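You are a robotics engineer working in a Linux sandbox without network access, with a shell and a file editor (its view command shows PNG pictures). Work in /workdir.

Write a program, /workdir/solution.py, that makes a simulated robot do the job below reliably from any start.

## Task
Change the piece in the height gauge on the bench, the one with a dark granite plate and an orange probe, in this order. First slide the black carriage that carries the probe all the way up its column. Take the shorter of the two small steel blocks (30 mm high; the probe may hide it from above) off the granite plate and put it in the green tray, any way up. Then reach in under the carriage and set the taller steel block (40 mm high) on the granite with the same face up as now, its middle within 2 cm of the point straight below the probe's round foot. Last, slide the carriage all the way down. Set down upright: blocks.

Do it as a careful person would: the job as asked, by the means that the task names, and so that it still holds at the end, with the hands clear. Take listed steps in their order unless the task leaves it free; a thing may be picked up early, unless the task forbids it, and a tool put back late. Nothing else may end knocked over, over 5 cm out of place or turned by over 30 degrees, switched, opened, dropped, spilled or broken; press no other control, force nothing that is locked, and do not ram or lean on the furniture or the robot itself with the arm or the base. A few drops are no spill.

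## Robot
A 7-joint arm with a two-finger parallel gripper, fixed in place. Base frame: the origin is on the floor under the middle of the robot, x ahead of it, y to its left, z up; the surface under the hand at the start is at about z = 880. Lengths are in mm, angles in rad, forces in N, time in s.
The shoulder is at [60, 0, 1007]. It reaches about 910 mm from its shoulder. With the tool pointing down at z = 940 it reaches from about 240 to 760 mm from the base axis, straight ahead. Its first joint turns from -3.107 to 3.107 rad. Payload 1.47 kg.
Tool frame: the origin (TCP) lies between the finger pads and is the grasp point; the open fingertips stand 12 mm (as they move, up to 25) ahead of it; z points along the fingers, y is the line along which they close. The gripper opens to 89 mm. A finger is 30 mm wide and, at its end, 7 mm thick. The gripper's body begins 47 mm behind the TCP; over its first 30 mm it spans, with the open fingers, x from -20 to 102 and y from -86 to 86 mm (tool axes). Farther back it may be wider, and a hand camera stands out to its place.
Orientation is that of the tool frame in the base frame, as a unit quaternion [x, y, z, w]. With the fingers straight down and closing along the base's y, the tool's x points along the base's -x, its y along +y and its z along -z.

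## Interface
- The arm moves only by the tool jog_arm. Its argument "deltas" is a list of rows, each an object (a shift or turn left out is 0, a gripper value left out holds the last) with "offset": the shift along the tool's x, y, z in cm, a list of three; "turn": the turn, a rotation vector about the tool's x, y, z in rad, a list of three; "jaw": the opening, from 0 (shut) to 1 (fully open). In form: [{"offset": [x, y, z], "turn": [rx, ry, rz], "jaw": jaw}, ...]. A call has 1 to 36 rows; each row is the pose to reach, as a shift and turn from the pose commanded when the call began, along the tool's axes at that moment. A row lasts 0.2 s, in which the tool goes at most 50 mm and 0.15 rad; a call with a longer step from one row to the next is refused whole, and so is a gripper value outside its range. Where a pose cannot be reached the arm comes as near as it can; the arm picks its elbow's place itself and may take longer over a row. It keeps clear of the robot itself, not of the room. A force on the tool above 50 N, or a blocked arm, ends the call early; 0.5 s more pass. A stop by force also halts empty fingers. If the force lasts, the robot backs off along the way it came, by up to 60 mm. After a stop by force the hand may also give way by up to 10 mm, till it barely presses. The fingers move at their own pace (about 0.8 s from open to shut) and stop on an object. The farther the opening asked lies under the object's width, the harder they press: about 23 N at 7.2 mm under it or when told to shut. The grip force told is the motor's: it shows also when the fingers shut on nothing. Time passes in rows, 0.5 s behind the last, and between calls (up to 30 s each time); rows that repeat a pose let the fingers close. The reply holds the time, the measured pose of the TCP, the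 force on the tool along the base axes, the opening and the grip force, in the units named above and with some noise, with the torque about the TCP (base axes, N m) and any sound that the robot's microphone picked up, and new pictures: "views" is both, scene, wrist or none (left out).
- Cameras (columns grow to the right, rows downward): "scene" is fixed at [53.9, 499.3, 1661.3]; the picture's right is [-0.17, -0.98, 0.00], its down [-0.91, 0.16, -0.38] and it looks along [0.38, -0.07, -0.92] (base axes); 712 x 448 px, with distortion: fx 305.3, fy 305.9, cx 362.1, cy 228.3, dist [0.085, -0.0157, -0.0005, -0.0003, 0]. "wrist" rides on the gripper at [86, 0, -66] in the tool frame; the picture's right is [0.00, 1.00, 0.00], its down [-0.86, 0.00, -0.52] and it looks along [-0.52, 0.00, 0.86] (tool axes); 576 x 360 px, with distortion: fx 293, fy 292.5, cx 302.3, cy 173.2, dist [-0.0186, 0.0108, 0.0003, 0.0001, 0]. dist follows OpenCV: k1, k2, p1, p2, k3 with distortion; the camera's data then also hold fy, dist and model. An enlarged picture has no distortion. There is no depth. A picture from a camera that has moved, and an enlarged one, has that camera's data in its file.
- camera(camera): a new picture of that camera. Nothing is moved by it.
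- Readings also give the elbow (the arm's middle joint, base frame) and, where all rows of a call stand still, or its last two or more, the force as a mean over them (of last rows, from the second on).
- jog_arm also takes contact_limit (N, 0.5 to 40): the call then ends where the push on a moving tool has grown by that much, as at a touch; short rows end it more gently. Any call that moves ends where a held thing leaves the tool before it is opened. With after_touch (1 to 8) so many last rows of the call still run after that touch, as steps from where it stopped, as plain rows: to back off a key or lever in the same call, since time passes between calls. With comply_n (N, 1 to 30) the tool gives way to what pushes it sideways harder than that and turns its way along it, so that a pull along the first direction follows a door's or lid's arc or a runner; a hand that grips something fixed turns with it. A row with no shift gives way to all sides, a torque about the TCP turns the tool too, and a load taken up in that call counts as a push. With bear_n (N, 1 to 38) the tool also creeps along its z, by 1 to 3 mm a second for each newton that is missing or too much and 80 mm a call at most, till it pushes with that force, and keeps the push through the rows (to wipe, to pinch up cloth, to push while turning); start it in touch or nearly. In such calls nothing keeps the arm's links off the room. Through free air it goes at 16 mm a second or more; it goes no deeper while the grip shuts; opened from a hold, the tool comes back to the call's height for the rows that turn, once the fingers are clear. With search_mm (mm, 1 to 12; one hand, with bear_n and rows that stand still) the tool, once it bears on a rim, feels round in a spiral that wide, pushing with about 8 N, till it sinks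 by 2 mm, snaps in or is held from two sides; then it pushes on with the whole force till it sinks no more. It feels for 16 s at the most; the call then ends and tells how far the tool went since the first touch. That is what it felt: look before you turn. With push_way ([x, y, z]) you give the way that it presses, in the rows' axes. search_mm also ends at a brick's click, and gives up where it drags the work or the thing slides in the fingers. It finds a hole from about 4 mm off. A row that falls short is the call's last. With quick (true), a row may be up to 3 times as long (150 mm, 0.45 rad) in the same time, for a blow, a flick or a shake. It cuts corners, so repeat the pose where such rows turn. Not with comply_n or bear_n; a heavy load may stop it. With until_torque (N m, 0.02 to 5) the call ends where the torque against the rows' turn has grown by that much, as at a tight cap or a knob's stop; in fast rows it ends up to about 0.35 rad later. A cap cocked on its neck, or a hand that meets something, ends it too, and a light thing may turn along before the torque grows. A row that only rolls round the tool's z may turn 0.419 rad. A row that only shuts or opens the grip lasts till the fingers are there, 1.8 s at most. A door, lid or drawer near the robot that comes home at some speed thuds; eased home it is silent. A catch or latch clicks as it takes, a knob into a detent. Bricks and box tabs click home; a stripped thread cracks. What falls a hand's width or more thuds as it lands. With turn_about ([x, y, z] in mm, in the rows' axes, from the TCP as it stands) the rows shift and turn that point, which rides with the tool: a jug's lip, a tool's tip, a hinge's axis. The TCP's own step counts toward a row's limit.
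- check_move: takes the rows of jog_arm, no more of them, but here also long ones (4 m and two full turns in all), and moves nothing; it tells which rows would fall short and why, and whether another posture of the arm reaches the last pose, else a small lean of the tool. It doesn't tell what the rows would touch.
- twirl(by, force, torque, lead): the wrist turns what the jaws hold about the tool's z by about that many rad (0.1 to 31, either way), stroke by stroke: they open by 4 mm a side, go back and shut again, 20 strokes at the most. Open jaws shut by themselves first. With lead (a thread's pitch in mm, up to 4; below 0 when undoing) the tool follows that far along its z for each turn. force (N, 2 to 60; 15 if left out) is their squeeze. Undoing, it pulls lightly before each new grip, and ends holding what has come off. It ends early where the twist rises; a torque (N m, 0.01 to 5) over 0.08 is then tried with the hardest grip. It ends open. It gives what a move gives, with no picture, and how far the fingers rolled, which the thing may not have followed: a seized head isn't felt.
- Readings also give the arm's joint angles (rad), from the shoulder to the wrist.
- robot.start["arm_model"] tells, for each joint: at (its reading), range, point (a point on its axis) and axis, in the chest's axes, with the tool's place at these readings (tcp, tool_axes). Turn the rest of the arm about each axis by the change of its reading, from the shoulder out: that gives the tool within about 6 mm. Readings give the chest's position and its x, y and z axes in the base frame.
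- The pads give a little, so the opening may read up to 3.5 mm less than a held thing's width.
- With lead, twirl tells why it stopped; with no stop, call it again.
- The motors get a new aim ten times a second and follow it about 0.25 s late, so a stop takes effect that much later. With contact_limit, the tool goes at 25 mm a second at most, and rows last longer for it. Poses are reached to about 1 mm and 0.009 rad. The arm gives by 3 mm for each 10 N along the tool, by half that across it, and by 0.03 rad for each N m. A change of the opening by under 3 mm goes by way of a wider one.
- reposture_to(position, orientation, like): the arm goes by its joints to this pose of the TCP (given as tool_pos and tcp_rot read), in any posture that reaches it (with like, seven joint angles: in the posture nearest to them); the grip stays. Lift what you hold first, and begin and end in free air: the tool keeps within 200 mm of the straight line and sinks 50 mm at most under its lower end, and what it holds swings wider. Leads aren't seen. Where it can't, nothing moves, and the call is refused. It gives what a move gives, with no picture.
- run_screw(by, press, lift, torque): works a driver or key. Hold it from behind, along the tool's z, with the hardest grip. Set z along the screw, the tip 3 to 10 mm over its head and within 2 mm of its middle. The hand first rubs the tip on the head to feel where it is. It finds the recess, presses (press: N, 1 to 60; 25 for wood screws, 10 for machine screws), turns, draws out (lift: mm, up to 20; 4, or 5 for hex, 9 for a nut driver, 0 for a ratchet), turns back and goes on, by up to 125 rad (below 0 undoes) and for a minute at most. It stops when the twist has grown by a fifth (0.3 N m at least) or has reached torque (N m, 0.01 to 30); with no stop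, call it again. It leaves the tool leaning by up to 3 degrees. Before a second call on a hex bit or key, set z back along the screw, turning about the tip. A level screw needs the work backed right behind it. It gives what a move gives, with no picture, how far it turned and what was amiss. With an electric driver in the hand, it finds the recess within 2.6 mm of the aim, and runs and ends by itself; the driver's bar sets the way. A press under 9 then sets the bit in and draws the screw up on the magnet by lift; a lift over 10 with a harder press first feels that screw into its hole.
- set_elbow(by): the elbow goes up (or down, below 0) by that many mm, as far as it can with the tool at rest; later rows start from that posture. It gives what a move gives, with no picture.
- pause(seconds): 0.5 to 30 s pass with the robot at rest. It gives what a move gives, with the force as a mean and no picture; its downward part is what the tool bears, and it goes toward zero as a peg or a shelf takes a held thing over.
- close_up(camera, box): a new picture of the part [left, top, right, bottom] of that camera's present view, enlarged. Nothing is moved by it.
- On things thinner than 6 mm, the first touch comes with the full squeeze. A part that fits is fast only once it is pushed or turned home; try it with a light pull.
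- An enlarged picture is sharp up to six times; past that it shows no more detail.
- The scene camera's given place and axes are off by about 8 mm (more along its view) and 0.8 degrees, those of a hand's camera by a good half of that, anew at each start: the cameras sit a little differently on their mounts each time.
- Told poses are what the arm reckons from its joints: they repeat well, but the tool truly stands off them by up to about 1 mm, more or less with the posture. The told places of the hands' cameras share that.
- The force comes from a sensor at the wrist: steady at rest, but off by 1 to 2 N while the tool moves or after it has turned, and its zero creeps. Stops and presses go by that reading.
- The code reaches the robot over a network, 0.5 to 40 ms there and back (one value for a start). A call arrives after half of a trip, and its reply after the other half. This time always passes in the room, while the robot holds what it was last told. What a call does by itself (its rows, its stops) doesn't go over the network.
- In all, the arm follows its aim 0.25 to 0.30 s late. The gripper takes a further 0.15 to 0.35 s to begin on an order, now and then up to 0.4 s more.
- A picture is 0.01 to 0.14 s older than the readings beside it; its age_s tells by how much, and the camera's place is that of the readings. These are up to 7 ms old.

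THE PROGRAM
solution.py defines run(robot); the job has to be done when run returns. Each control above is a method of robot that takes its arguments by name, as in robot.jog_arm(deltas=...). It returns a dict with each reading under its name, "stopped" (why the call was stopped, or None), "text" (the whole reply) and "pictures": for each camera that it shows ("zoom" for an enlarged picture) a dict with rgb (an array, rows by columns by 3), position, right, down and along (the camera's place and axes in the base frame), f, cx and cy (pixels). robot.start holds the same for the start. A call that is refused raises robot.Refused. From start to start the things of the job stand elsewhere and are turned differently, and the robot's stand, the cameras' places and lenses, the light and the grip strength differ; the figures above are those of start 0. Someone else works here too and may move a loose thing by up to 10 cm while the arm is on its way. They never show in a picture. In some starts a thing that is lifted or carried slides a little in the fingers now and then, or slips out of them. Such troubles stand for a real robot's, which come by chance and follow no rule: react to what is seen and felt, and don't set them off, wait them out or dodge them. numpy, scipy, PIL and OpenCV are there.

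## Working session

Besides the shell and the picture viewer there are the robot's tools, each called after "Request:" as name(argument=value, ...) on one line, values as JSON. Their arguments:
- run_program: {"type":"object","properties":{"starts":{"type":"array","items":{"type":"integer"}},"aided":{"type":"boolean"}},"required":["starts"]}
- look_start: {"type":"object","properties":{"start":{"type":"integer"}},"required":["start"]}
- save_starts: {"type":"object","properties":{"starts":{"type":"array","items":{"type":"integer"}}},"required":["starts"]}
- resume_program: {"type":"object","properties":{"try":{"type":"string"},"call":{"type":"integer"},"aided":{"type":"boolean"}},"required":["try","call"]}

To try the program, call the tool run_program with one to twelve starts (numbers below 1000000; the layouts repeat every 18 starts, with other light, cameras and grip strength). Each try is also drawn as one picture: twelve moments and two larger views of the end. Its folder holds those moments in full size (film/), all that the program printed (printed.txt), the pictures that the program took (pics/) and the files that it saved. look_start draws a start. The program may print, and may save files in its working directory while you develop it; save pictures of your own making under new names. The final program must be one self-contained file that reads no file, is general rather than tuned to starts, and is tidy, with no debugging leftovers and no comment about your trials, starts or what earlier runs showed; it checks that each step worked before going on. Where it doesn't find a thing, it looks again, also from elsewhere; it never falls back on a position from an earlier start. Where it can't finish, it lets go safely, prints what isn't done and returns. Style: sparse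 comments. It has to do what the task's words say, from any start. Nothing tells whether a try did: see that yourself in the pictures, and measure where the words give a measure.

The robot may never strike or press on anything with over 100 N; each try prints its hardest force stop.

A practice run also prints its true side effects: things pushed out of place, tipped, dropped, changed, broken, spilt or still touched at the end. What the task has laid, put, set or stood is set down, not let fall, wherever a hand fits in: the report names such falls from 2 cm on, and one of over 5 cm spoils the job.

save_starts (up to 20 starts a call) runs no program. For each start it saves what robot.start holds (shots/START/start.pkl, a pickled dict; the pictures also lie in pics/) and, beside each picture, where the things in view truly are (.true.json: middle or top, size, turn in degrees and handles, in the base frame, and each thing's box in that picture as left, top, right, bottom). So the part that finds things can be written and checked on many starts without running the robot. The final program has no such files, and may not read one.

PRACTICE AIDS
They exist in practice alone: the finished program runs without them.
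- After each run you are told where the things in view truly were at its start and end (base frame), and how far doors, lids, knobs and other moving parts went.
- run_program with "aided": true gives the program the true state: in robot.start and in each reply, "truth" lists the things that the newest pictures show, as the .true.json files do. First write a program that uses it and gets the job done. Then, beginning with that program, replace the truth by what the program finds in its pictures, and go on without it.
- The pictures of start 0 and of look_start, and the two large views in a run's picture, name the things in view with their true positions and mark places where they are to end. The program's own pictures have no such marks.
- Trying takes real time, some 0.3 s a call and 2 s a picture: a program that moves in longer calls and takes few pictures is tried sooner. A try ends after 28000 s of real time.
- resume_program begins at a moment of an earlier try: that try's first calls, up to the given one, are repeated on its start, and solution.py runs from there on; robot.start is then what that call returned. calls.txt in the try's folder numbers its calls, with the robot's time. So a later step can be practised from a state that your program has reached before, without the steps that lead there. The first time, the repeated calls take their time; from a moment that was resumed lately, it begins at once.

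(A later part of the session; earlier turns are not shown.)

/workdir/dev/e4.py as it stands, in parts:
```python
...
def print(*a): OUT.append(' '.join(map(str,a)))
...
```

```bash
cd /workdir; grep -n -E "jog|STEP|travel|REPOST|GRASP|grip" runs/016_start3613/out.txt | cut -c1-230 | sed -n 1,75p
```

```text
1:STEP find the gauge
2:travel (0, 0, 0) 18
3:jog 13 {} [ 314.3  388.6 1226.6] err [ 1.31  0.19 -0.12] 0.01 q [ 1.54 -0.41 -0.33  1.86 -0.41  1.19 -1.02] F [ 0.2  0.1 -0.2] 88.80 None
4:jog 1 {} [ 311.7  388.4 1226.2] err [-1.29 -0.01 -0.52] 0.00 q [ 1.54 -0.41 -0.33  1.87 -0.41  1.19 -1.02] F [-0.2  0.1 -0.1] 88.80 None
5:jog 1 {} [ 313.5  388.3 1227.3] err [ 0.51 -0.11  0.58] 0.01 q [ 1.54 -0.41 -0.33  1.86 -0.41  1.19 -1.03] F [-0.3  0.  -0.1] 88.80 None
7:travel (0, 0, 0) 18
8:jog 14 {} [ 360.1  313.1 1284.7] err [-0.22 -0.56 -0.49] 0.00 q [ 1.05 -0.73 -0.14  2.25 -0.42  0.64  0.39] F [-0.7  0.3 -0.1] 88.80 None
10:travel (0, 0, 0) 18
11:jog 14 {} [ 427.6  255.9 1227.1] err [-0.24 -0.58  0.38] 0.00 q [ 0.76 -0.46 -0.13  1.94 -0.01  1.1   1.48] F [-0.4  0.3 -0.1] 88.80 None
17:STEP find the tray
18:travel (0, 0, 0) 18
19:jog 6 {} [ 273.   265.1 1153.5] err [-0.43  0.07  0.06] 0.00 q [ 0.92 -0.5  -0.03  2.    0.02  1.55  1.23] F [-0.4 -0.3 -0.3] 88.80 None
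22:STEP find the tall block
23:travel (0, 0, 0) 18
24:jog 7 {} [ 438.6  127.3 1220. ] err [-0.52 -0.28  0.  ] 0.00 q [ 0.96 -0.52 -0.41  1.85 -0.28  1.43  0.24] F [-0.5 -0.1 -0.6] 88.80 None
28:travel (0, 0, 0) 18
29:jog 15 {} [ 297.1  170.5 1051. ] err [ 0.17  0.59 -0.24] 0.00 q [ 1.38 -0.87 -0.49  2.42 -0.43  1.45 -0.95] F [ 0.1  0.  -0.5] 88.80 None
33:STEP slide the carriage up
34:travel (0, 0, 0) 18
35:jog 10 {} [ 436.1  476.1 1158.9] err [ 0.08 -0.18 -0.14] 0.00 q [ 1.52 -0.15 -0.63  2.09 -0.74  0.21 -0.85] F [-0.7  0.4 -0.1] 88.80 None
38:grip 52 52.00 [ 436.2  476.  1159. ] [-0.4  0.2  0. ]
39:jog 5 {} [ 520.9  560.6 1139.4] err [-0.08  0.03 -0.2 ] 0.00 q [ 1.31  0.31 -0.47  1.7   0.07  0.16 -1.48] F [-0.5  0.4 -0.1] 52.00 None
40:jog 10 {'contact_limit': 8} [ 549.9  588.4 1115.5] err [ 0.62 -0.24  0.8 ] 0.00 q [ 1.19  0.46 -0.36  1.54  0.14  0.15 -1.53] F [ 0.1 -0.2  0.1] 52.00 None
41:grip 0 17.70 [ 549.2  588.1 1113.8] [-1.7 -2.1 -0.2]
42:jog 9 {'contact_limit': 25} [ 549.2  588.  1145.8] err [ 0.  -0.1 -2. ] 0.01 q [ 1.19  0.45 -0.37  1.48  0.12  0.25 -1.52] F [-2.7 -3.2 -4.1] 17.70 None
43:jog 36 {'contact_limit': 10} [ 549.3  588.1 1153.8] err [  0.1   0.  -26. ] 0.02 q [ 1.22  0.45 -0.41  1.45  0.16  0.29 -1.55] F [ 0.  -0.4 -1.1] 17.70 stopped in row 22: the force on the tool changed by as much as was asked; t
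44:grip 52 52.00 [ 549.8  588.6 1153.9] [-0.2  0.1  0.1]
45:jog 9 {} [ 435.4  477.  1198.4] err [-0.62  0.72  0.25] 0.01 q [ 1.5  -0.17 -0.57  2.01 -0.64  0.31 -0.95] F [ 0.   0.1 -0.1] 52.00 None
46:grip 89.00 88.80 [ 435.6  477.  1198.4] [-0.2 -0.1  0.1]
49:STEP put the short block in the tray
50:travel (0, 0, 0) 18
51:jog 7 {} [ 473.5  503.  1087.2] err [-0.39 -0.43 -0.63] 0.00 q [ 1.37  0.5  -0.64  1.19  0.14  1.27 -1.55] F [ 0.1  0.1 -0.1] 88.80 None
55:travel (30, 80, 40) 18
56:jog 28 {} [ 490.1  361.9 1162.7] err [-0.06 -0.6  -0.15] 0.00 q [ 1.6   0.14 -0.99  1.47  0.14  1.3   1.08] F [ 0.  -0.3  0. ] 88.80 None
57:jog 7 {} [ 566.3  409.  1095.6] err [-1.09  0.79  0.57] 0.00 q [ 1.28  0.52 -0.89  1.25  0.48  1.26  1.25] F [-0.2 -0.2 -0.3] 88.80 None
58:jog 1 {} [ 567.1  408.3 1095.7] err [-0.29  0.09  0.67] 0.00 q [ 1.27  0.52 -0.89  1.25  0.48  1.26  1.25] F [ 0.  -0.1  0.1] 88.80 None
62:GRASP G(turn 180 tilt 42 b20 h33 o54) 7.00
63:travel (0, 60, 20) 18
64:jog 27 {} [ 467.2  386.7 1081.1] err [ 0.93  0.91 -1.57] 0.01 q [ 1.71 -0.14 -0.85  2.02 -0.46  0.74 -0.84] F [0.1 0.1 0. ] 88.80 None
65:jog 17 {} [ 476.6  435.1 1043.9] err [ 0.46 -0.3   0.44] 0.01 q [ 1.89  0.05 -1.04  2.06 -0.6   0.45 -2.23] F [ 0.1 -0.5  0.2] 88.80 None
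69:grip 54 54.10 [ 476.4  435.1 1043.9] [ 0.5 -0.3  0.1]
70:jog 4 {} [504.3 446.9 978.1] err [-0.01 -0.89 -0.36] 0.00 q [ 1.7   0.3  -0.93  2.08 -0.29  0.2  -2.43] F [ 0.3 -0.2  0.3] 54.10 None
73:jog 14 {'contact_limit': 6} [550.1 468.6 963.9] err [0.25 0.19 0.44] 0.01 q [ 1.41  0.44 -0.68  1.91 -0.13  0.2  -2.57] F [ 0.3  0.1 -0.1] 54.10 None
74:grip 0 29.90 [549.9 468.5 964. ] [ 0.2 -0.4  0. ]
75:jog 36 {'contact_limit': 12} [420.2 361.6 965.9] err [-0.23  0.83 -0.56] 0.00 q [ 2.99  0.28 -2.21  2.52 -0.47  0.12 -2.27] F [-0.1 -0.1 -2.2] 29.90 None
76:jog 8 {'contact_limit': 5} [420.3 361.2 964.2] err [ 0.1  -0.4   7.74] 0.01 q [ 2.98  0.28 -2.2   2.52 -0.48  0.11 -2.26] F [-0.5 -0.1 -1. ] 29.90 stopped in row 5: the force on the tool changed by as much as was asked; the com
77:grip 54 53.60 [420.3 361.2 964.1] [-0.2  0.2  0.1]
78:jog 8 {} [371.5 340.7 984.4] err [ 24.08  12.5  -59.7 ] 0.01 q [ 3.06  0.65 -2.08  2.63  0.61  0.25 -3.04] F [ 0.  -0.1  0. ] 53.60 None
79:grip 89.00 88.30 [371.4 340.8 984.4] [ 0.  -0.2  0.1]
80:STEP put the short block in the tray
84:travel (0, 0, 0) 18
85:jog 9 {} [371.1 340.7 984.9] err [  54.76   60.16 -235.1 ] 1.02 q [ 3.06  0.65 -2.09  2.63  0.6   0.26 -3.04] F [0.1 0.4 0.1] 88.30 None
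86:STEP put the short block in the tray
90:travel (0, 0, 0) 18
91:jog 9 {} [371.  340.  986.4] err [  54.54   59.57 -233.6 ] 1.02 q [ 3.07  0.65 -2.09  2.63  0.6   0.26 -3.04] F [ 0.1 -0.2  0.1] 88.30 None
```

```bash
cd /workdir; cat > dev/t21.py <<'EOF'
import glob,re,numpy as np
rows=[]
for f in sorted(glob.glob('/workdir/runs/01[0-6]*/out.txt')):
    prev=None
    for l in open(f):
        m=re.search(r'^jog (\d+) (\{.*?\}).* q \[(.*?)\]',l)
        if l.startswith('REPOST'): prev=None; print(f.split('/')[-2],l[:200].strip())
        if not m: continue
        q=np.array(m.group(3).split(),float)
        if prev is not None and "'contact_limit': 12" in m.group(2):
            rows.append((f.split('/')[-2],prev,q))
        prev=q
for n,a,b in rows:
    if min(a[1],b[1])<0.3 or abs(b[2])>0.7: print(n,a,b)
print(len(rows))
EOF
python3 dev/t21.py
```

```text
010_start14 REPOSTURE [ 2.31 -0.46 -0.92  1.49 -0.39  1.91 -1.63] [0.902, -0.202, 0.03, 1.517, 0.007, 1.826, -2.011] time: 354.5 tool_pos: [284.6, 307.7, 1219.9] tcp_rot: [0.098, 0.995, 0.002, 0.0] force: [-0.1,
010_start20 REPOSTURE [-1.9  -0.41  0.87  1.5   0.33  1.89 -1.74] [-0.642, -0.202, -0.005, 1.517, -0.002, 1.827, -1.429] time: 61.2 tool_pos: [363.1, -228.9, 1219.8] tcp_rot: [0.925, 0.381, 0.0, 0.0] force: [-1.0
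010_start20 REPOSTURE [ 1.74  0.24 -2.64  1.51  0.12  1.84 -2.11] [-0.756, -0.201, -0.016, 1.513, -0.003, 1.829, -2.0] time: 105.4 tool_pos: [331.8, -266.4, 1220.3] tcp_rot: [0.817, 0.576, 0.0, 0.0] force: [-0.6,
010_start6 REPOSTURE [-0.39 -0.38 -0.86  1.51 -0.3   1.88  0.3 ] [-1.548, -0.202, -0.042, 1.513, -0.01, 1.829, 0.016] time: 32.0 tool_pos: [48.8, -380.2, 1220.7] tcp_rot: [-0.695, 0.719, 0.0, -0.001] force: [0.2
010_start6 REPOSTURE [ 0.08 -0.35 -0.82  1.5  -0.26  1.87  1.57] [-1.007, -0.199, -0.028, 1.511, -0.005, 1.833, 1.323] time: 566.2 tool_pos: [251.6, -328.3, 1219.8] tcp_rot: [-0.381, 0.925, 0.002, 0.0] force: [0
010_start6 REPOSTURE [ 0.1  -0.36 -0.83  1.51 -0.27  1.87  1.58] [-0.997, -0.202, -0.04, 1.517, -0.005, 1.827, 1.323] time: 1150.3 tool_pos: [251.4, -328.4, 1219.5] tcp_rot: [-0.381, 0.925, 0.001, 0.002] force:
010_start7 REPOSTURE [ 1.46  0.25 -2.58  1.51  0.14  1.84 -2.14] [-0.979, -0.204, 0.009, 1.518, 0.003, 1.824, -2.002] time: 101.1 tool_pos: [276.0, -312.9, 1220.1] tcp_rot: [0.87, 0.493, 0.001, 0.001] force: [0.
010_start7 REPOSTURE [ 0.07 -0.34 -0.81  1.5  -0.26  1.87  1.57] [-0.995, -0.197, -0.035, 1.51, -0.007, 1.833, 1.33] time: 692.3 tool_pos: [253.4, -327.9, 1219.6] tcp_rot: [-0.38, 0.925, 0.002, 0.0] force: [0.1,
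010_start7 REPOSTURE [ 0.09 -0.35 -0.82  1.51 -0.26  1.87  1.58] [-0.984, -0.201, -0.042, 1.511, -0.01, 1.831, 1.328] time: 1248.4 tool_pos: [253.6, -327.6, 1220.7] tcp_rot: [-0.383, 0.924, 0.0, -0.001] force: [
011_start10 REPOSTURE [ 2.51  0.48 -2.23  1.5   0.41  1.92  0.02] [0.744, -0.202, 0.012, 1.515, -0.002, 1.827, 0.403] time: 158.9 tool_pos: [336.5, 260.3, 1220.1] tcp_rot: [0.985, 0.174, 0.001, 0.001] force: [0.3
011_start10 REPOSTURE [ 0.2  -0.23  0.41  1.52  0.09  1.83 -2.09] [0.616, -0.201, 0.084, 1.511, 0.017, 1.831, -2.018] time: 408.4 tool_pos: [346.2, 250.6, 1220.5] tcp_rot: [0.21, 0.978, 0.0, 0.0] force: [-0.7, 0.
011_start5 REPOSTURE [ 0.2  -0.34  0.81  1.51  0.25  1.86 -1.8 ] [1.243, -0.204, 0.04, 1.518, 0.007, 1.826, -1.564] time: 202.9 tool_pos: [164.7, 365.7, 1219.8] tcp_rot: [0.146, 0.989, 0.001, 0.0] force: [0.1, -
011_start5 REPOSTURE [ 2.04 -0.35 -0.85  1.5  -0.28  1.88  1.9 ] [0.887, -0.206, -0.017, 1.52, -0.005, 1.827, 1.634] time: 385.9 tool_pos: [306.8, 288.1, 1219.8] tcp_rot: [0.927, -0.374, 0.001, 0.0] force: [-0.3
011_start5 REPOSTURE [-0.41  0.85  2.28  1.44 -0.77  2.17 -1.28] [0.812, -0.204, 0.033, 1.517, 0.003, 1.827, -2.004] time: 462.5 tool_pos: [310.6, 285.4, 1220.3] tcp_rot: [0.145, 0.989, 0.0, 0.002] force: [0.0,
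011_start6 REPOSTURE [-0.39 -0.39 -0.86  1.51 -0.31  1.87  0.3 ] [-1.548, -0.201, -0.045, 1.513, -0.005, 1.829, 0.014] time: 31.6 tool_pos: [48.3, -380.3, 1220.0] tcp_rot: [-0.693, 0.721, -0.001, 0.001] force: [
011_start6 REPOSTURE [ 0.02 -0.56 -0.93  1.5  -0.48  1.96 -1.01] [-1.457, -0.202, -0.031, 1.517, -0.007, 1.826, -1.477] time: 213.6 tool_pos: [87.9, -379.7, 1220.2] tcp_rot: [1.0, -0.007, 0.0, 0.001] force: [0.3
011_start6 REPOSTURE [-1.96 -0.32  0.74  1.52  0.22  1.85 -2.22] [-1.004, -0.201, 0.026, 1.511, 0.007, 1.833, -2.007] time: 368.2 tool_pos: [274.7, -313.6, 1220.6] tcp_rot: [0.87, 0.493, 0.0, -0.001] force: [0.7
011_start6 REPOSTURE [ 0.86 -0.8  -0.89  1.45 -0.72  2.13 -1.32] [-0.981, -0.199, 0.014, 1.511, 0.002, 1.833, -2.0] time: 415.6 tool_pos: [276.6, -312.4, 1219.7] tcp_rot: [0.869, 0.494, 0.0, -0.002] force: [0.9,
011_start7 REPOSTURE [ 1.52  0.23 -2.66  1.51  0.11  1.84 -2.11] [-0.988, -0.202, -0.021, 1.515, -0.002, 1.829, -1.998] time: 115.8 tool_pos: [261.4, -322.2, 1220.0] tcp_rot: [0.88, 0.475, 0.001, 0.0] force: [-0
012_start110 REPOSTURE [ 1.81  0.23 -2.7   1.52  0.1   1.83 -2.1 ] [-0.737, -0.201, -0.028, 1.515, -0.003, 1.829, -1.997] time: 120.8 tool_pos: [333.2, -264.6, 1219.7] tcp_rot: [0.816, 0.578, 0.001, -0.001] force:
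012_start110 REPOSTURE [ 0.32 -0.34 -0.81  1.51 -0.26  1.86  0.69] [-0.754, -0.204, -0.021, 1.518, -0.002, 1.824, 0.443] time: 207.8 tool_pos: [331.1, -267.1, 1219.9] tcp_rot: [0.82, -0.572, 0.002, -0.001] force:
012_start111 REPOSTURE [-0.3  -0.31  0.73  1.51  0.21  1.85  1.79] [0.702, -0.199, -0.017, 1.511, 0.0, 1.833, 2.004] time: 110.9 tool_pos: [355.0, 239.5, 1220.3] tcp_rot: [0.79, -0.613, -0.002, 0.001] force: [-0.4
012_start113 REPOSTURE [-0.21 -0.35  0.81  1.51  0.27  1.86 -0.74] [0.855, -0.202, 0.035, 1.518, 0.009, 1.826, -0.489] time: 184.9 tool_pos: [296.4, 297.9, 1219.5] tcp_rot: [0.771, 0.637, 0.0, -0.001] force: [0.0,
012_start114 REPOSTURE [-0.22 -0.44 -0.88  1.51 -0.35  1.89 -0.64] [-1.454, -0.204, -0.047, 1.518, -0.01, 1.827, -0.965] time: 209.0 tool_pos: [81.7, -378.9, 1219.8] tcp_rot: [0.964, -0.266, 0.0, 0.001] force: [-0
012_start115 REPOSTURE [-2.01 -0.36  0.82  1.51  0.27  1.87 -1.93] [-0.853, -0.202, -0.026, 1.513, 0.0, 1.829, -1.658] time: 67.9 tool_pos: [301.7, -292.9, 1220.5] tcp_rot: [0.925, 0.38, 0.001, -0.001] force: [-0.
012_start115 REPOSTURE [ 1.52  0.23 -2.66  1.51  0.11  1.83 -2.11] [-0.995, -0.204, -0.012, 1.52, -0.002, 1.822, -2.002] time: 132.4 tool_pos: [262.6, -322.6, 1219.4] tcp_rot: [0.879, 0.477, 0.001, 0.002] force: [
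013_start112 REPOSTURE [-1.   -0.3   0.73  1.51  0.21  1.85 -1.8 ] [-0.04, -0.201, 0.002, 1.511, 0.0, 1.831, -1.604] time: 62.5 tool_pos: [439.5, -14.3, 1220.5] tcp_rot: [0.708, 0.706, -0.001, -0.001] force: [1.0,
013_start119 REPOSTURE [ 1.95  0.42 -2.25  1.5   0.34  1.89  1.15] [0.094, -0.202, -0.007, 1.515, -0.002, 1.829, 1.484] time: 213.4 tool_pos: [438.1, 33.0, 1220.4] tcp_rot: [0.766, -0.643, 0.0, 0.0] force: [-0.2,
013_start120 REPOSTURE [-0.83 -0.34  0.81  1.5   0.27  1.87 -1.56] [0.262, -0.202, 0.007, 1.517, 0.003, 1.827, -1.314] time: 58.9 tool_pos: [426.2, 102.0, 1220.0] tcp_rot: [0.702, 0.712, 0.001, -0.001] force: [-0.
013_start123 REPOSTURE [ 0.58 -0.44 -0.9   1.5  -0.36  1.9   0.84] [-0.721, -0.202, -0.021, 1.517, -0.009, 1.827, 0.49] time: 29.8 tool_pos: [338.6, -258.6, 1219.9] tcp_rot: [0.816, -0.579, 0.0, 0.002] force: [0.4
013_start125 REPOSTURE [-0.12 -0.42  0.87  1.51  0.34  1.89 -0.33] [1.107, -0.204, 0.024, 1.517, 0.01, 1.827, -0.002] time: 205.6 tool_pos: [218.2, 345.3, 1219.7] tcp_rot: [0.843, 0.538, -0.001, -0.002] force: [-0
014_start123 REPOSTURE [ 0.58 -0.44 -0.9   1.5  -0.36  1.9   0.83] [-0.712, -0.201, -0.028, 1.513, -0.007, 1.831, 0.489] time: 29.2 tool_pos: [338.4, -258.6, 1219.9] tcp_rot: [0.817, -0.577, -0.001, 0.0] force: [0
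014_start5 REPOSTURE [-1.18  0.34  2.37  1.51 -0.25  1.85 -1.76] [0.836, -0.204, 0.051, 1.518, 0.012, 1.827, -2.014] time: 280.0 tool_pos: [295.5, 298.0, 1219.6] tcp_rot: [0.118, 0.993, 0.0, -0.001] force: [0.1,
015_start2001 REPOSTURE [-0.27 -0.37  0.83  1.51  0.28  1.87 -1.75] [0.833, -0.204, 0.038, 1.518, 0.01, 1.824, -1.492] time: 67.9 tool_pos: [301.8, 293.7, 1220.0] tcp_rot: [0.379, 0.926, 0.002, -0.001] force: [2.6,
015_start2001 REPOSTURE [ 1.25 -0.23 -0.38  1.52 -0.09  1.83  2.09] [0.777, -0.206, -0.002, 1.52, -0.003, 1.824, 1.998] time: 97.6 tool_pos: [332.3, 265.3, 1219.7] tcp_rot: [0.818, -0.575, 0.002, -0.001] force: [2.
015_start2003 REPOSTURE [-1.2   0.33  2.37  1.51 -0.24  1.85 -1.77] [0.867, -0.202, 0.033, 1.513, 0.002, 1.829, -2.007] time: 273.6 tool_pos: [294.4, 299.1, 1220.5] tcp_rot: [0.116, 0.993, -0.001, 0.002] force: [0.
015_start2004 REPOSTURE [ 0.29 -0.37 -0.82  1.52 -0.28  1.86  0.9 ] [-0.813, -0.206, -0.023, 1.518, -0.005, 1.824, 0.632] time: 134.9 tool_pos: [313.7, -283.3, 1220.1] tcp_rot: [0.742, -0.67, 0.002, 0.0] force: [0.
015_start2004 REPOSTURE [-0.58 -0.35 -0.8   1.51 -0.26  1.86  2.25] [-1.621, -0.204, -0.044, 1.517, -0.009, 1.827, 2.007] time: 212.2 tool_pos: [20.7, -377.7, 1220.1] tcp_rot: [0.263, 0.965, -0.001, 0.001] force: [
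015_start2010 REPOSTURE [-0.73 -0.32  0.74  1.52  0.23  1.85 -1.52] [0.248, -0.204, 0.019, 1.518, 0.007, 1.824, -1.306] time: 57.7 tool_pos: [426.2, 102.0, 1219.8] tcp_rot: [0.707, 0.707, 0.002, 0.0] force: [-0.3,
016_start3602 REPOSTURE [ 1.82  0.24 -2.7   1.52  0.11  1.83 -2.1 ] [-0.752, -0.204, -0.007, 1.518, 0.0, 1.826, -1.998] time: 118.7 tool_pos: [335.5, -261.8, 1220.0] tcp_rot: [0.814, 0.581, 0.0, 0.001] force: [-0.3
016_start3607 REPOSTURE [ 1.5   0.24 -2.65  1.51  0.12  1.83 -2.11] [-1.002, -0.206, -0.007, 1.517, -0.005, 1.826, -1.997] time: 117.6 tool_pos: [261.0, -322.0, 1220.6] tcp_rot: [0.88, 0.474, -0.002, 0.002] force:
016_start3608 REPOSTURE [ 0.52 -0.22  0.33  1.51  0.07  1.83 -2.08] [0.874, -0.204, 0.038, 1.517, 0.01, 1.829, -2.012] time: 294.0 tool_pos: [288.6, 303.1, 1220.1] tcp_rot: [0.106, 0.994, 0.001, -0.002] force: [0.1
016_start3615 REPOSTURE [-1.62 -0.61  0.95  1.48  0.53  1.99  0.91] [-0.023, -0.201, -0.005, 1.513, -0.003, 1.827, 1.415] time: 9.0 tool_pos: [440.6, -11.3, 1220.3] tcp_rot: [0.751, -0.661, 0.001, 0.0] force: [0.3,
010_start14 [ 1.09  0.36 -0.19  1.92 -0.25  0.14 -2.75] [ 1.27 -0.08 -0.39  2.42 -0.92  0.11 -2.17]
010_start14 [ 2.37 -0.36 -1.4   2.34 -1.4   0.39 -1.87] [ 3.06 -0.8  -1.87  1.8  -1.52  0.7  -2.06]
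010_start20 [-0.78  0.37 -0.1   1.87  0.65  0.21  2.42] [-0.64 -0.09 -0.1   2.49  0.28  0.01  2.85]
010_start20 [-0.64 -0.09 -0.1   2.49  0.28  0.01  2.85] [-0.66 -0.12 -0.08  2.52  0.25 -0.01  2.88]
010_start20 [ 0.2  -0.13 -0.9   2.35 -1.19  0.46 -1.66] [-0.14  0.43 -0.65  1.86 -0.37  0.3  -2.26]
010_start6 [-0.87  0.57 -0.04  1.52 -0.74  0.53 -2.02] [-0.85  0.12 -0.14  2.14 -0.96  0.37 -1.84]
010_start7 [-1.01  0.61 -0.1   1.53  0.33  0.29  2.81] [-0.75  0.12 -0.25  2.25  0.24  0.05  2.93]
010_start7 [-0.75  0.12 -0.25  2.25  0.24  0.05  2.93] [-0.73  0.09 -0.27  2.29  0.2   0.04  2.97]
011_start10 [ 1.01  0.44 -0.41  1.82 -0.32  0.22 -2.49] [ 1.43  0.04 -0.76  2.27 -0.95  0.24 -1.94]
011_start10 [-1.17 -0.13  1.92  2.36  0.45  0.02  2.87] [-1.73 -0.68  2.32  1.64  0.92  0.36  2.65]
011_start5 [ 0.84  0.47 -0.02  1.68  0.78  0.43  2.07] [0.79 0.03 0.04 2.24 1.01 0.34 1.83]
011_start5 [-0.78 -0.1   1.69  2.4   0.3   0.    2.99] [-1.63 -0.64  2.38  1.66  0.92  0.35  2.59]
011_start6 [-0.8   0.49 -0.09  1.63 -0.79  0.55 -1.9 ] [-0.81  0.1  -0.17  2.15 -0.98  0.42 -1.77]
011_start6 [-3.06 -0.21  2.09  2.26  0.64  0.07  2.72] [-3.06 -1.28  1.54  1.72  1.72  0.95  2.45]
011_start6 [-0.28  0.58 -0.76  1.77  0.81  0.27  2.71] [-0.34  0.69 -0.75  1.59  0.8   0.36  2.77]
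011_start7 [-0.16  0.88 -1.08  1.55  1.2   0.53  2.58] [ 0.49  0.43 -1.47  2.25  1.21  0.26  2.33]
011_start7 [ 0.49  0.43 -1.47  2.25  1.21  0.26  2.33] [ 0.51  0.42 -1.49  2.26  1.21  0.25  2.32]
012_start108 [ 0.83  0.5   0.02  1.66 -0.67  0.34 -2.28] [ 0.9   0.   -0.04  2.29 -0.97  0.25 -1.96]
012_start108 [ 0.9   0.   -0.04  2.29 -0.97  0.25 -1.96] [ 0.89 -0.02 -0.04  2.32 -0.99  0.25 -1.94]
012_start108 [ 0.86  0.04  0.04  2.23 -1.03  0.4  -1.74] [ 0.86  0.52  0.05  1.58 -0.8   0.51 -2.02]
012_start109 [ 0.69  0.27  0.11  2.04 -0.58  0.13 -2.54] [ 0.8  -0.12  0.1   2.45 -0.92  0.14 -2.1 ]
012_start109 [ 0.32 -0.13  0.67  2.39 -0.94  0.31 -1.8 ] [ 0.43  0.45  0.63  1.77 -1.17  0.58 -1.83]
012_start110 [ 0.18  0.62 -1.05  1.85  1.24  0.41  2.3 ] [ 1.22  0.36 -1.9   2.44  1.24  0.21  2.2 ]
012_start110 [-0.46 -0.12 -0.26  2.4  -1.09  0.4  -1.72] [-0.53  0.36 -0.22  1.83 -0.72  0.39 -2.04]
012_start111 [-1.46 -0.58  2.15  1.86  1.19  0.39  2.29] [-0.32 -0.32  1.19  2.45  1.2   0.2   2.18]
012_start111 [ 0.69 -0.12  0.12  2.41 -1.04  0.36 -1.75] [ 0.69  0.36  0.15  1.81 -0.94  0.47 -1.9 ]
012_start113 [ 0.85  0.47 -0.03  1.67  0.79  0.42  2.08] [0.81 0.03 0.03 2.24 1.   0.33 1.85]
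012_start113 [ 0.88  0.05  0.03  2.21 -1.02  0.4  -1.77] [ 0.87  0.53  0.04  1.58 -0.78  0.49 -2.05]
012_start114 [-0.93  0.52 -0.15  1.67 -0.4   0.28 -2.52] [-0.68  0.08 -0.37  2.23 -0.85  0.2  -2.09]
012_start114 [-1.4   0.11  0.42  2.16 -1.06  0.41 -1.76] [-1.23  0.63  0.45  1.45 -1.07  0.7  -1.89]
012_start115 [-0.38  0.69 -0.72  1.58  0.78  0.34  2.77] [ 0.27  0.19 -1.22  2.3   0.65  0.06  2.72]
012_start115 [ 0.27  0.19 -1.22  2.3   0.65  0.06  2.72] [ 0.43  0.19 -1.37  2.33  0.69  0.06  2.69]
012_start115 [-1.13  0.1   0.15  2.16 -1.03  0.38 -1.78] [-1.09  0.6   0.25  1.48 -0.93  0.62 -1.95]
012_start116 [ 0.85  0.36  0.05  1.9  -0.54  0.17 -2.54] [ 0.89 -0.12 -0.    2.47 -0.84  0.09 -2.23]
012_start116 [ 1.   -0.09 -0.    2.38 -1.07  0.37 -1.73] [ 0.97  0.38 -0.02  1.81 -0.83  0.4  -2.  ]
013_start112 [ 0.15  0.87 -0.01  0.96 -0.76  1.19 -1.6 ] [ 0.1   0.25 -0.04  1.9  -0.89  0.92 -1.4 ]
013_start112 [ 0.1   0.25 -0.04  1.9  -0.89  0.92 -1.4 ] [ 0.09  0.15 -0.05  2.02 -0.91  0.89 -1.38]
013_start112 [-0.47  0.02  0.34  2.26 -1.06  0.38 -1.73] [-0.39  0.54  0.4   1.59 -1.06  0.64 -1.85]
013_start117 [ 1.37  0.66 -0.8   1.63  1.1   0.44  2.33] [ 1.85  0.04 -1.1   2.34  0.69  0.07  2.46]
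013_start117 [ 0.87  0.04 -0.14  2.23 -1.02  0.38 -1.77] [ 0.8   0.53 -0.04  1.57 -0.74  0.5  -2.04]
013_start118 [ 1.01  0.54 -0.35  1.66 -0.26  0.29 -2.54] [ 1.41  0.   -0.73  2.3  -0.95  0.23 -2.  ]
013_start118 [ 1.41  0.   -0.73  2.3  -0.95  0.23 -2.  ] [ 1.41  0.   -0.73  2.3  -0.95  0.23 -2.  ]
013_start118 [ 1.64  0.09 -0.92  2.22 -0.92  0.34 -1.84] [ 1.19  0.59 -0.53  1.6  -0.27  0.4  -2.32]
013_start119 [ 0.1   0.46  0.03  1.75 -0.46  0.22 -2.6 ] [ 0.21 -0.01 -0.09  2.35 -0.81  0.11 -2.24]
013_start119 [ 0.09 -0.05  0.03  2.45 -0.45  0.   -2.69] [-0.07  0.45  0.21  1.79 -0.37  0.19 -2.83]
013_start120 [ 0.28  0.37 -0.1   1.8  -0.86  0.52 -1.83] [ 0.36  0.04 -0.07  2.2  -1.01  0.56 -1.61]
013_start120 [-0.19  0.02  0.4   2.26 -1.04  0.37 -1.76] [-0.12  0.52  0.38  1.63 -1.01  0.55 -1.96]
013_start121 [ 0.56  0.37  0.24  1.84 -0.96  0.38 -2.01] [ 0.54 -0.16  0.23  2.46 -0.98  0.24 -1.9 ]
013_start121 [ 0.31 -0.13  0.49  2.42 -0.98  0.32 -1.78] [ 0.41  0.41  0.49  1.78 -1.11  0.57 -1.81]
013_start122 [ 0.7   0.38  0.21  1.89 -0.68  0.2  -2.44] [ 0.69 -0.11  0.19  2.48 -0.77  0.07 -2.28]
013_start122 [ 0.75 -0.09  0.24  2.38 -1.04  0.34 -1.74] [ 0.74  0.39  0.25  1.79 -0.97  0.46 -1.94]
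013_start123 [-0.2   0.51  0.45  1.68 -1.02  0.46 -2.06] [-0.28 -0.01  0.45  2.31 -0.98  0.25 -1.94]
013_start125 [0.86 0.38 0.25 1.81 0.75 0.46 1.91] [0.76 0.   0.29 2.24 1.01 0.5  1.67]
013_start125 [ 1.22 -0.01 -0.04  2.28 -1.04  0.39 -1.74] [ 1.12  0.43 -0.04  1.73 -0.75  0.39 -2.11]
014_start108 [ 0.82  0.5   0.03  1.65 -0.68  0.35 -2.27] [ 0.89  0.   -0.04  2.29 -0.98  0.25 -1.95]
014_start108 [ 0.89  0.   -0.04  2.29 -0.98  0.25 -1.95] [ 0.89 -0.02 -0.04  2.32 -0.99  0.25 -1.93]
014_start108 [ 0.97  0.04 -0.07  2.24 -1.03  0.39 -1.75] [ 0.89  0.52  0.01  1.59 -0.76  0.49 -2.05]
014_start123 [-0.2   0.51  0.44  1.68 -1.02  0.46 -2.05] [-0.28 -0.01  0.45  2.3  -0.99  0.25 -1.92]
014_start123 [-0.45 -0.02  0.63  2.29 -1.04  0.35 -1.77] [-0.3   0.57  0.62  1.62 -1.18  0.64 -1.88]
014_start3 [ 1.02  0.35 -0.24  1.94  0.4   0.14  2.8 ] [ 0.87 -0.15 -0.09  2.56  0.04 -0.    3.08]
014_start3 [ 0.94 -0.12 -0.12  2.39 -1.07  0.4  -1.73] [ 0.93  0.36 -0.12  1.82 -0.79  0.42 -1.98]
014_start5 [ 0.84  0.47 -0.02  1.68  0.79  0.42  2.07] [0.79 0.03 0.04 2.24 1.01 0.33 1.84]
014_start5 [-0.8  -0.26  1.66  2.29 -0.5   0.2  -2.13] [-1.7  -0.62  2.47  1.64 -0.05  0.35 -2.51]
015_start2001 [ 0.77  0.45  0.14  1.69 -0.91  0.52 -1.93] [ 0.72 -0.08  0.12  2.35 -1.01  0.37 -1.78]
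015_start2001 [ 0.72 -0.08  0.12  2.35 -1.01  0.37 -1.78] [ 0.72 -0.19  0.1   2.47 -1.    0.34 -1.8 ]
015_start2001 [ 1.17 -0.13 -0.35  2.4  -1.1   0.41 -1.71] [ 1.05  0.37 -0.26  1.83 -0.7   0.38 -2.05]
015_start2003 [ 1.01  0.41 -0.1   1.78  0.83  0.37  2.1 ] [ 0.92  0.03 -0.08  2.24  1.    0.35  1.83]
015_start2003 [-0.76 -0.26  1.63  2.29 -0.52  0.21 -2.1 ] [-1.69 -0.62  2.47  1.64 -0.05  0.36 -2.49]
015_start2004 [-0.67  0.59 -0.29  1.54 -0.53  0.47 -2.12] [-0.54  0.1  -0.46  2.18 -0.93  0.35 -1.84]
015_start2004 [-1.45  0.12  0.47  2.16 -1.1   0.41 -1.74] [-1.27  0.65  0.5   1.45 -1.11  0.71 -1.88]
015_start2008 [ 0.62  0.52  0.11  1.62 -0.75  0.38 -2.22] [ 0.62 -0.01  0.05  2.31 -0.96  0.23 -1.98]
015_start2008 [ 0.62 -0.01  0.05  2.31 -0.96  0.23 -1.98] [ 0.62 -0.01  0.05  2.31 -0.96  0.23 -1.98]
015_start2008 [ 1.02  0.04 -0.3   2.23 -1.01  0.36 -1.78] [ 0.92  0.54 -0.2   1.58 -0.61  0.46 -2.12]
015_start2010 [ 0.32  0.51 -0.15  1.6  -0.72  0.54 -1.96] [ 0.46  0.03 -0.17  2.21 -1.    0.55 -1.62]
015_start2010 [-0.52  0.02  0.74  2.25 -1.05  0.41 -1.74] [-0.35  0.59  0.7   1.61 -1.22  0.68 -1.86]
016_start3600 [ 0.72  0.52  0.15  1.64 -0.77  0.37 -2.23] [ 0.73  0.01  0.12  2.28 -0.97  0.24 -1.96]
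016_start3600 [ 0.73  0.01  0.12  2.28 -0.97  0.24 -1.96] [ 0.73 -0.02  0.12  2.32 -1.    0.23 -1.92]
016_start3600 [ 0.78  0.05  0.12  2.22 -1.03  0.38 -1.76] [ 0.77  0.53  0.16  1.57 -0.87  0.53 -2.  ]
016_start3601 [ 0.72  0.37  0.19  1.89 -0.67  0.2  -2.44] [ 0.72 -0.12  0.17  2.48 -0.78  0.08 -2.27]
016_start3601 [0.65 0.26 0.34 2.07 0.46 0.12 2.5 ] [ 0.57 -0.12  0.45  2.44  1.01  0.16  2.08]
016_start3601 [ 0.29 -0.19  0.71  2.45 -0.87  0.29 -1.84] [ 0.35  0.45  0.73  1.8  -1.2   0.6  -1.81]
016_start3601 [ 0.35  0.45  0.73  1.8  -1.2   0.6  -1.81] [ 0.36  0.48  0.72  1.76 -1.21  0.61 -1.83]
016_start3602 [ 0.18  0.64 -1.07  1.84  1.24  0.42  2.33] [ 1.2   0.38 -1.88  2.44  1.22  0.22  2.24]
016_start3602 [-0.46 -0.12 -0.26  2.39 -1.1   0.4  -1.71] [-0.53  0.36 -0.22  1.83 -0.73  0.39 -2.03]
016_start3607 [-0.16  0.9  -1.09  1.54  1.24  0.56  2.54] [ 0.47  0.45 -1.46  2.24  1.26  0.28  2.27]
016_start3607 [ 0.47  0.45 -1.46  2.24  1.26  0.28  2.27] [ 0.5   0.44 -1.49  2.26  1.26  0.27  2.26]
016_start3607 [-1.11  0.1   0.14  2.16 -1.02  0.4  -1.78] [-1.07  0.59  0.23  1.48 -0.93  0.62 -1.93]
016_start3608 [ 0.94  0.34  0.06  1.91 -0.74  0.23 -2.28] [ 0.87 -0.12  0.02  2.47 -0.81  0.08 -2.26]
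016_start3608 [ 0.07 -0.16  0.99  2.51  0.51 -0.    2.84] [-1.46 -0.5   2.35  1.86  0.94  0.27  2.5 ]
016_start3610 [ 0.75  0.52 -0.04  1.62 -0.58  0.34 -2.34] [ 0.82 -0.01 -0.15  2.3  -0.93  0.22 -2.02]
016_start3610 [ 0.82 -0.01 -0.15  2.3  -0.93  0.22 -2.02] [ 0.82 -0.01 -0.15  2.3  -0.93  0.22 -2.02]
016_start3610 [ 1.1   0.06 -0.37  2.21 -0.98  0.38 -1.79] [ 0.97  0.55 -0.25  1.57 -0.56  0.46 -2.14]
016_start3613 [ 1.41  0.44 -0.68  1.91 -0.13  0.2  -2.57] [ 2.99  0.28 -2.21  2.52 -0.47  0.12 -2.27]
016_start3615 [ 0.2   0.46 -0.05  1.71 -0.62  0.33 -2.29] [ 0.29 -0.01 -0.12  2.3  -0.95  0.26 -1.96]
016_start3615 [ 0.18  0.27 -0.02  1.96 -0.89  0.37 -1.94] [ 0.15  0.48  0.03  1.65 -0.78  0.46 -2.07]
96
```

```bash
cd /workdir; cat dev/t20.py; cat dev/t11.py | head -40; cat dev/dbg.py; sed -n 1,80p dev/p_shape.py
```

```text
from t11 import *
for i in range(18):
    if i in (4,16): continue
    J,G,sh,ta=mk(i); a=J.arm; J.places={SHORT:J.tray.foot}
    st=G.world(STAGE); az=bearing(st-a.shoulder); row=[]
    for hd in (72,76,80,84,88,92):
        row.append(''.join('%d'%(J.plan_tip(Thing(st,az+np.radians(hd),s)) is not None) for s in TALL))
    for hd in (-0.45,-0.1,np.pi/2-0.45,1.47):
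        g=J.plan_grasp(Thing(st,az+hd,TALL[0]),G.foot); row.append('%d/%d'%(np.degrees(wrap(g.turn,np.pi/2)),g.behind) if g else 'None')
    row.append([J.plan_tip(Thing(st,az+hd,TALL[0])) is not None for hd in (-0.45,np.pi/2-0.45)])
    print(i,*row)
import lib
from lib import *
lib.DBG=lambda *a:None
def mk(i):
    s=pickle.load(open(f'../shots/{i}/start.pkl','rb')); TT=json.load(open(f'../shots/{i}/pics/000_scene.true.json'))['things']; T={t['name']:t for t in TT}
    J=Job(types.SimpleNamespace(start=s)); J.gauge=G=Thing(np.array(T['probe spot']['top']),np.radians(T['probe spot']['yaw']+90)); J.lift=90; J.tray=tthing(T['parts tray'])
    sh,ta=[tthing(t) for t in TT if t['name']=='setting block']
    return J,G,sh,ta
if __name__=='__main__':
  for i in (2,3):
    J,G,sh,ta=mk(i); a=J.arm
    for side in range(4):
        aside=wrap(sh.yaw+side*np.pi/2-bearing(sh.foot-a.shoulder))
        if abs(aside)<1:
            g=Grasp(side*np.pi/2,REACH_TILT,13,33,59); p=g.pose(sh); e,h=g.way_out(*p)
            print(i,aside,np.degrees(wrap(sh.yaw-G.yaw)),J.clearance([p],59),J.clearance(between(p,e,15),59),J.clearance([h]),a.reaches(*p),a.reaches(*h),a.coordinates(*p))
  J,G,sh,ta=mk(10); a=J.arm
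  print(G.local(ta.foot),np.degrees(wrap(ta.yaw-G.yaw)),J.tray.local(ta.foot),np.degrees(wrap(ta.yaw-J.tray.yaw)))
  for side in range(4):
    for behind,height,spare,skew in product((0,9,-9,17,-17),(29,38,46),(13,),(0,)):
        g=Grasp(side*np.pi/2+skew,0,behind,height,ta.size[1-side%2]+spare); p=g.pose(ta)
        print(side,behind,height,round(J.clearance([p],g.opening),1),end=' | ')
    print()
  for i in range(18):
    if i in (4,16): continue
    J,G,sh,ta=mk(i); print(i,G.local(ta.foot).round(),round(np.degrees(wrap(ta.yaw-G.yaw))),round(J.beyond_plate(ta.foot)),round(J.beyond_tray(ta.foot)), np.hypot(*(ta.foot-J.arm.shoulder)[:2]).round(), np.hypot(*(G.foot-J.arm.shoulder)[:2]).round(), np.hypot(*(J.tray.foot-J.arm.shoulder)[:2]).round())

import pickle, traceback, time as _t
np.set_printoptions(precision=2, suppress=True, linewidth=250, legacy='1.25')
_OUT, _LOG = [], []
Thing.__repr__ = lambda t: 'T(%.1f %.1f %.1f %.0fd %s%s)' % (*t.foot, np.degrees(t.yaw), 'x'.join('%d' % k for k in t.size), ' slant %.0f' % np.degrees(t.slant) if t.slant else '')
Grasp.__repr__ = lambda g: 'G(turn %.0f tilt %.0f b%d h%d o%d)' % (np.degrees(g.turn), np.degrees(g.tilt), g.behind, g.height, g.opening)
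def DBG(*a): _OUT.append(' '.join('%.2f' % x if isinstance(x, (float, np.floating)) else str(x) for x in a))
def DBG_PIC(n, p, job):
    _LOG.append((n, p, dict(mount=job.mount), job.arm.pos, job.arm.measured_rot, job.arm.opening)); DBG('pic', len(_LOG) - 1, n, 'cpu', _t.process_time())
_run = run
def run(robot):
    try: _run(robot)
    finally:
        pickle.dump(_LOG, open('log.pkl', 'wb')); open('out.txt', 'w').write('\n'.join(_OUT))
_note = Arm.note
_lc = Job.look_closer
def _look(self):
    self.arm.note(self.robot.pause(seconds=0.5), self.arm.rot)
    r = self.robot.camera(camera="wrist"); DBG_PIC("w", r["pictures"]["wrist"], self)
    t = r.get("truth")
    if t:
        t = t["things"] if isinstance(t, dict) else t
        b = [x for x in t if x["name"] == "setting block"]; _LOG[-1][2]["truth"] = b
        DBG("truth", [(x["centre"], x.get("yaw"), x.get("foot_top_z")) for x in b])
    return View(r["pictures"]["wrist"], self.mount, self.arm)
Job.look = _look
def finger_reach(opening):
    """How far the fingertips stand ahead of the TCP; they swing forward as they shut."""
    return np.sqrt(54.7 ** 2 - (opening / 2 - 9.5) ** 2) - 30.0


def lattice(low, high, spacing):
    axes = [np.linspace(a, b, int(np.ceil(abs(b - a) / spacing)) + 1) for a, b in zip(low, high)]
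    return np.stack(np.meshgrid(*axes, indexing="ij"), -1).reshape(-1, len(axes))


def finger_boxes(opening):
    tip, half = finger_reach(opening), opening / 2
    return [((-x, side * inner, back), (x, side * outer, front))
            for side in (-1, 1)
            for x, inner, outer, back, front in ((16, half, half + 7, tip - 42, tip),
                                                 (9, half + 7, half + 14, tip - 42, tip - 9),
                                                 (15, half, half + 18, -50, tip - 42),
                                                 (7, half + 18, 58 + 0.63 * half, -80, tip - 62))]


def hand_points(opening):
    """Points of the hand in the tool frame: fingers, body, side box, wrist and camera."""
    points = [lattice(low, high, 7) for low, high in finger_boxes(opening)]
    for z in np.linspace(-48, -160, 15):
        part = (-48 - z) / 112
        points.append(lattice((-21 - 17 * part, -53, z), (30 + 8 * part, 53, z), 12))
    points.append(lattice((-58, -18, -125), (-35, 18, -84), 9))
    points.append(lattice((-42, -55, -290), (42, 55, -160), 22))
    for low, high in (((-21, -15, -35), (21, 15, -8)), ((-10, 10, -40), (10, 75, -25))):
        points.append(CAMERA_PLACE + lattice(low, high, 9) @ CAMERA_AXES.T)
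    return np.vstack(points)


def slab(low, high):
    return np.r_[np.add(low, high) / 2, np.subtract(high, low) / 2, 0.0]


def post(x, y, radius, low, high):
    return np.array([x, y, (low + high) / 2, 0.0, 0.0, (high - low) / 2, radius])


def distance_to(solids, points):
    """Each point's distance from the nearest of the slabs and posts."""
    solids = np.array(solids)
    x, y, z = (np.abs(points[:, k:k + 1] - solids[:, k]) - solids[:, k + 3] for k in range(3))

    def outside(a, b):
        return np.hypot(np.maximum(a, 0), np.maximum(b, 0)) + np.minimum(np.maximum(a, b), 0)

    return outside(outside(x, y) - solids[:, 6], z).min(1)


def gauge_solids(lift):
    """The gauge and its surroundings; surfaces to grasp on are sunk, as fingers go near them."""
    return [slab((-2000, -2000, -200), (2000, 2000, -PLATE_HEIGHT - 5)),
            slab((PLATE_FRONT, -PLATE_HALF, -100), (PLATE_BACK, PLATE_HALF, -5)),
            slab((PLATE_BACK, -600, -100), (500, 600, 300)),  # the display and all else behind
            post(COLUMN_X, 0, 31, 0, 16), post(COLUMN_X, 0, 18, 0, 335),
            post(COLUMN_X, -42, 9, 0, lift + 125),  # the gas spring
            post(0, 0, FOOT_RADIUS, lift, lift + FOOT_HEIGHT),
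            post(0, 0, 4, lift, lift + PROBE_LOW),
            post(0, 0, PROBE_RADIUS, lift + PROBE_LOW, lift + PROBE_HIGH),
            slab((0, -13, lift + 113), (COLUMN_X, 13, lift + 147)),
            slab((COLUMN_X - 27, -27, lift + 100), (COLUMN_X + 27, 27, lift + 160)),
            slab((COLUMN_X - 9, 0, lift + HANDLE_Z - 9), (COLUMN_X + 9, 102, lift + HANDLE_Z + 9))]


def tray_solids():
    half, inner = TRAY[0] / 2, TRAY[0] / 2 - TRAY_WALL
    return [slab((*low, 0), (*high, TRAY[2]))
            for low, high in (((-half, -half), (-inner, half)), ((inner, -half), (half, half)),
                              ((-half, -half), (half, -inner)), ((-half, inner), (half, half)))]


def between(start, end, step):
    """Poses along a straight line, without its start."""
    shift, turn = end[0] - start[0], turn_of(end[1] @ start[1].T)
    count = int(max(np.linalg.norm(shift) / step, np.linalg.norm(turn) / 0.125)) + 1
    return [(start[0] + shift * s, turned(turn * s) @ start[1])
            for s in np.arange(1, count + 1) / count]
```

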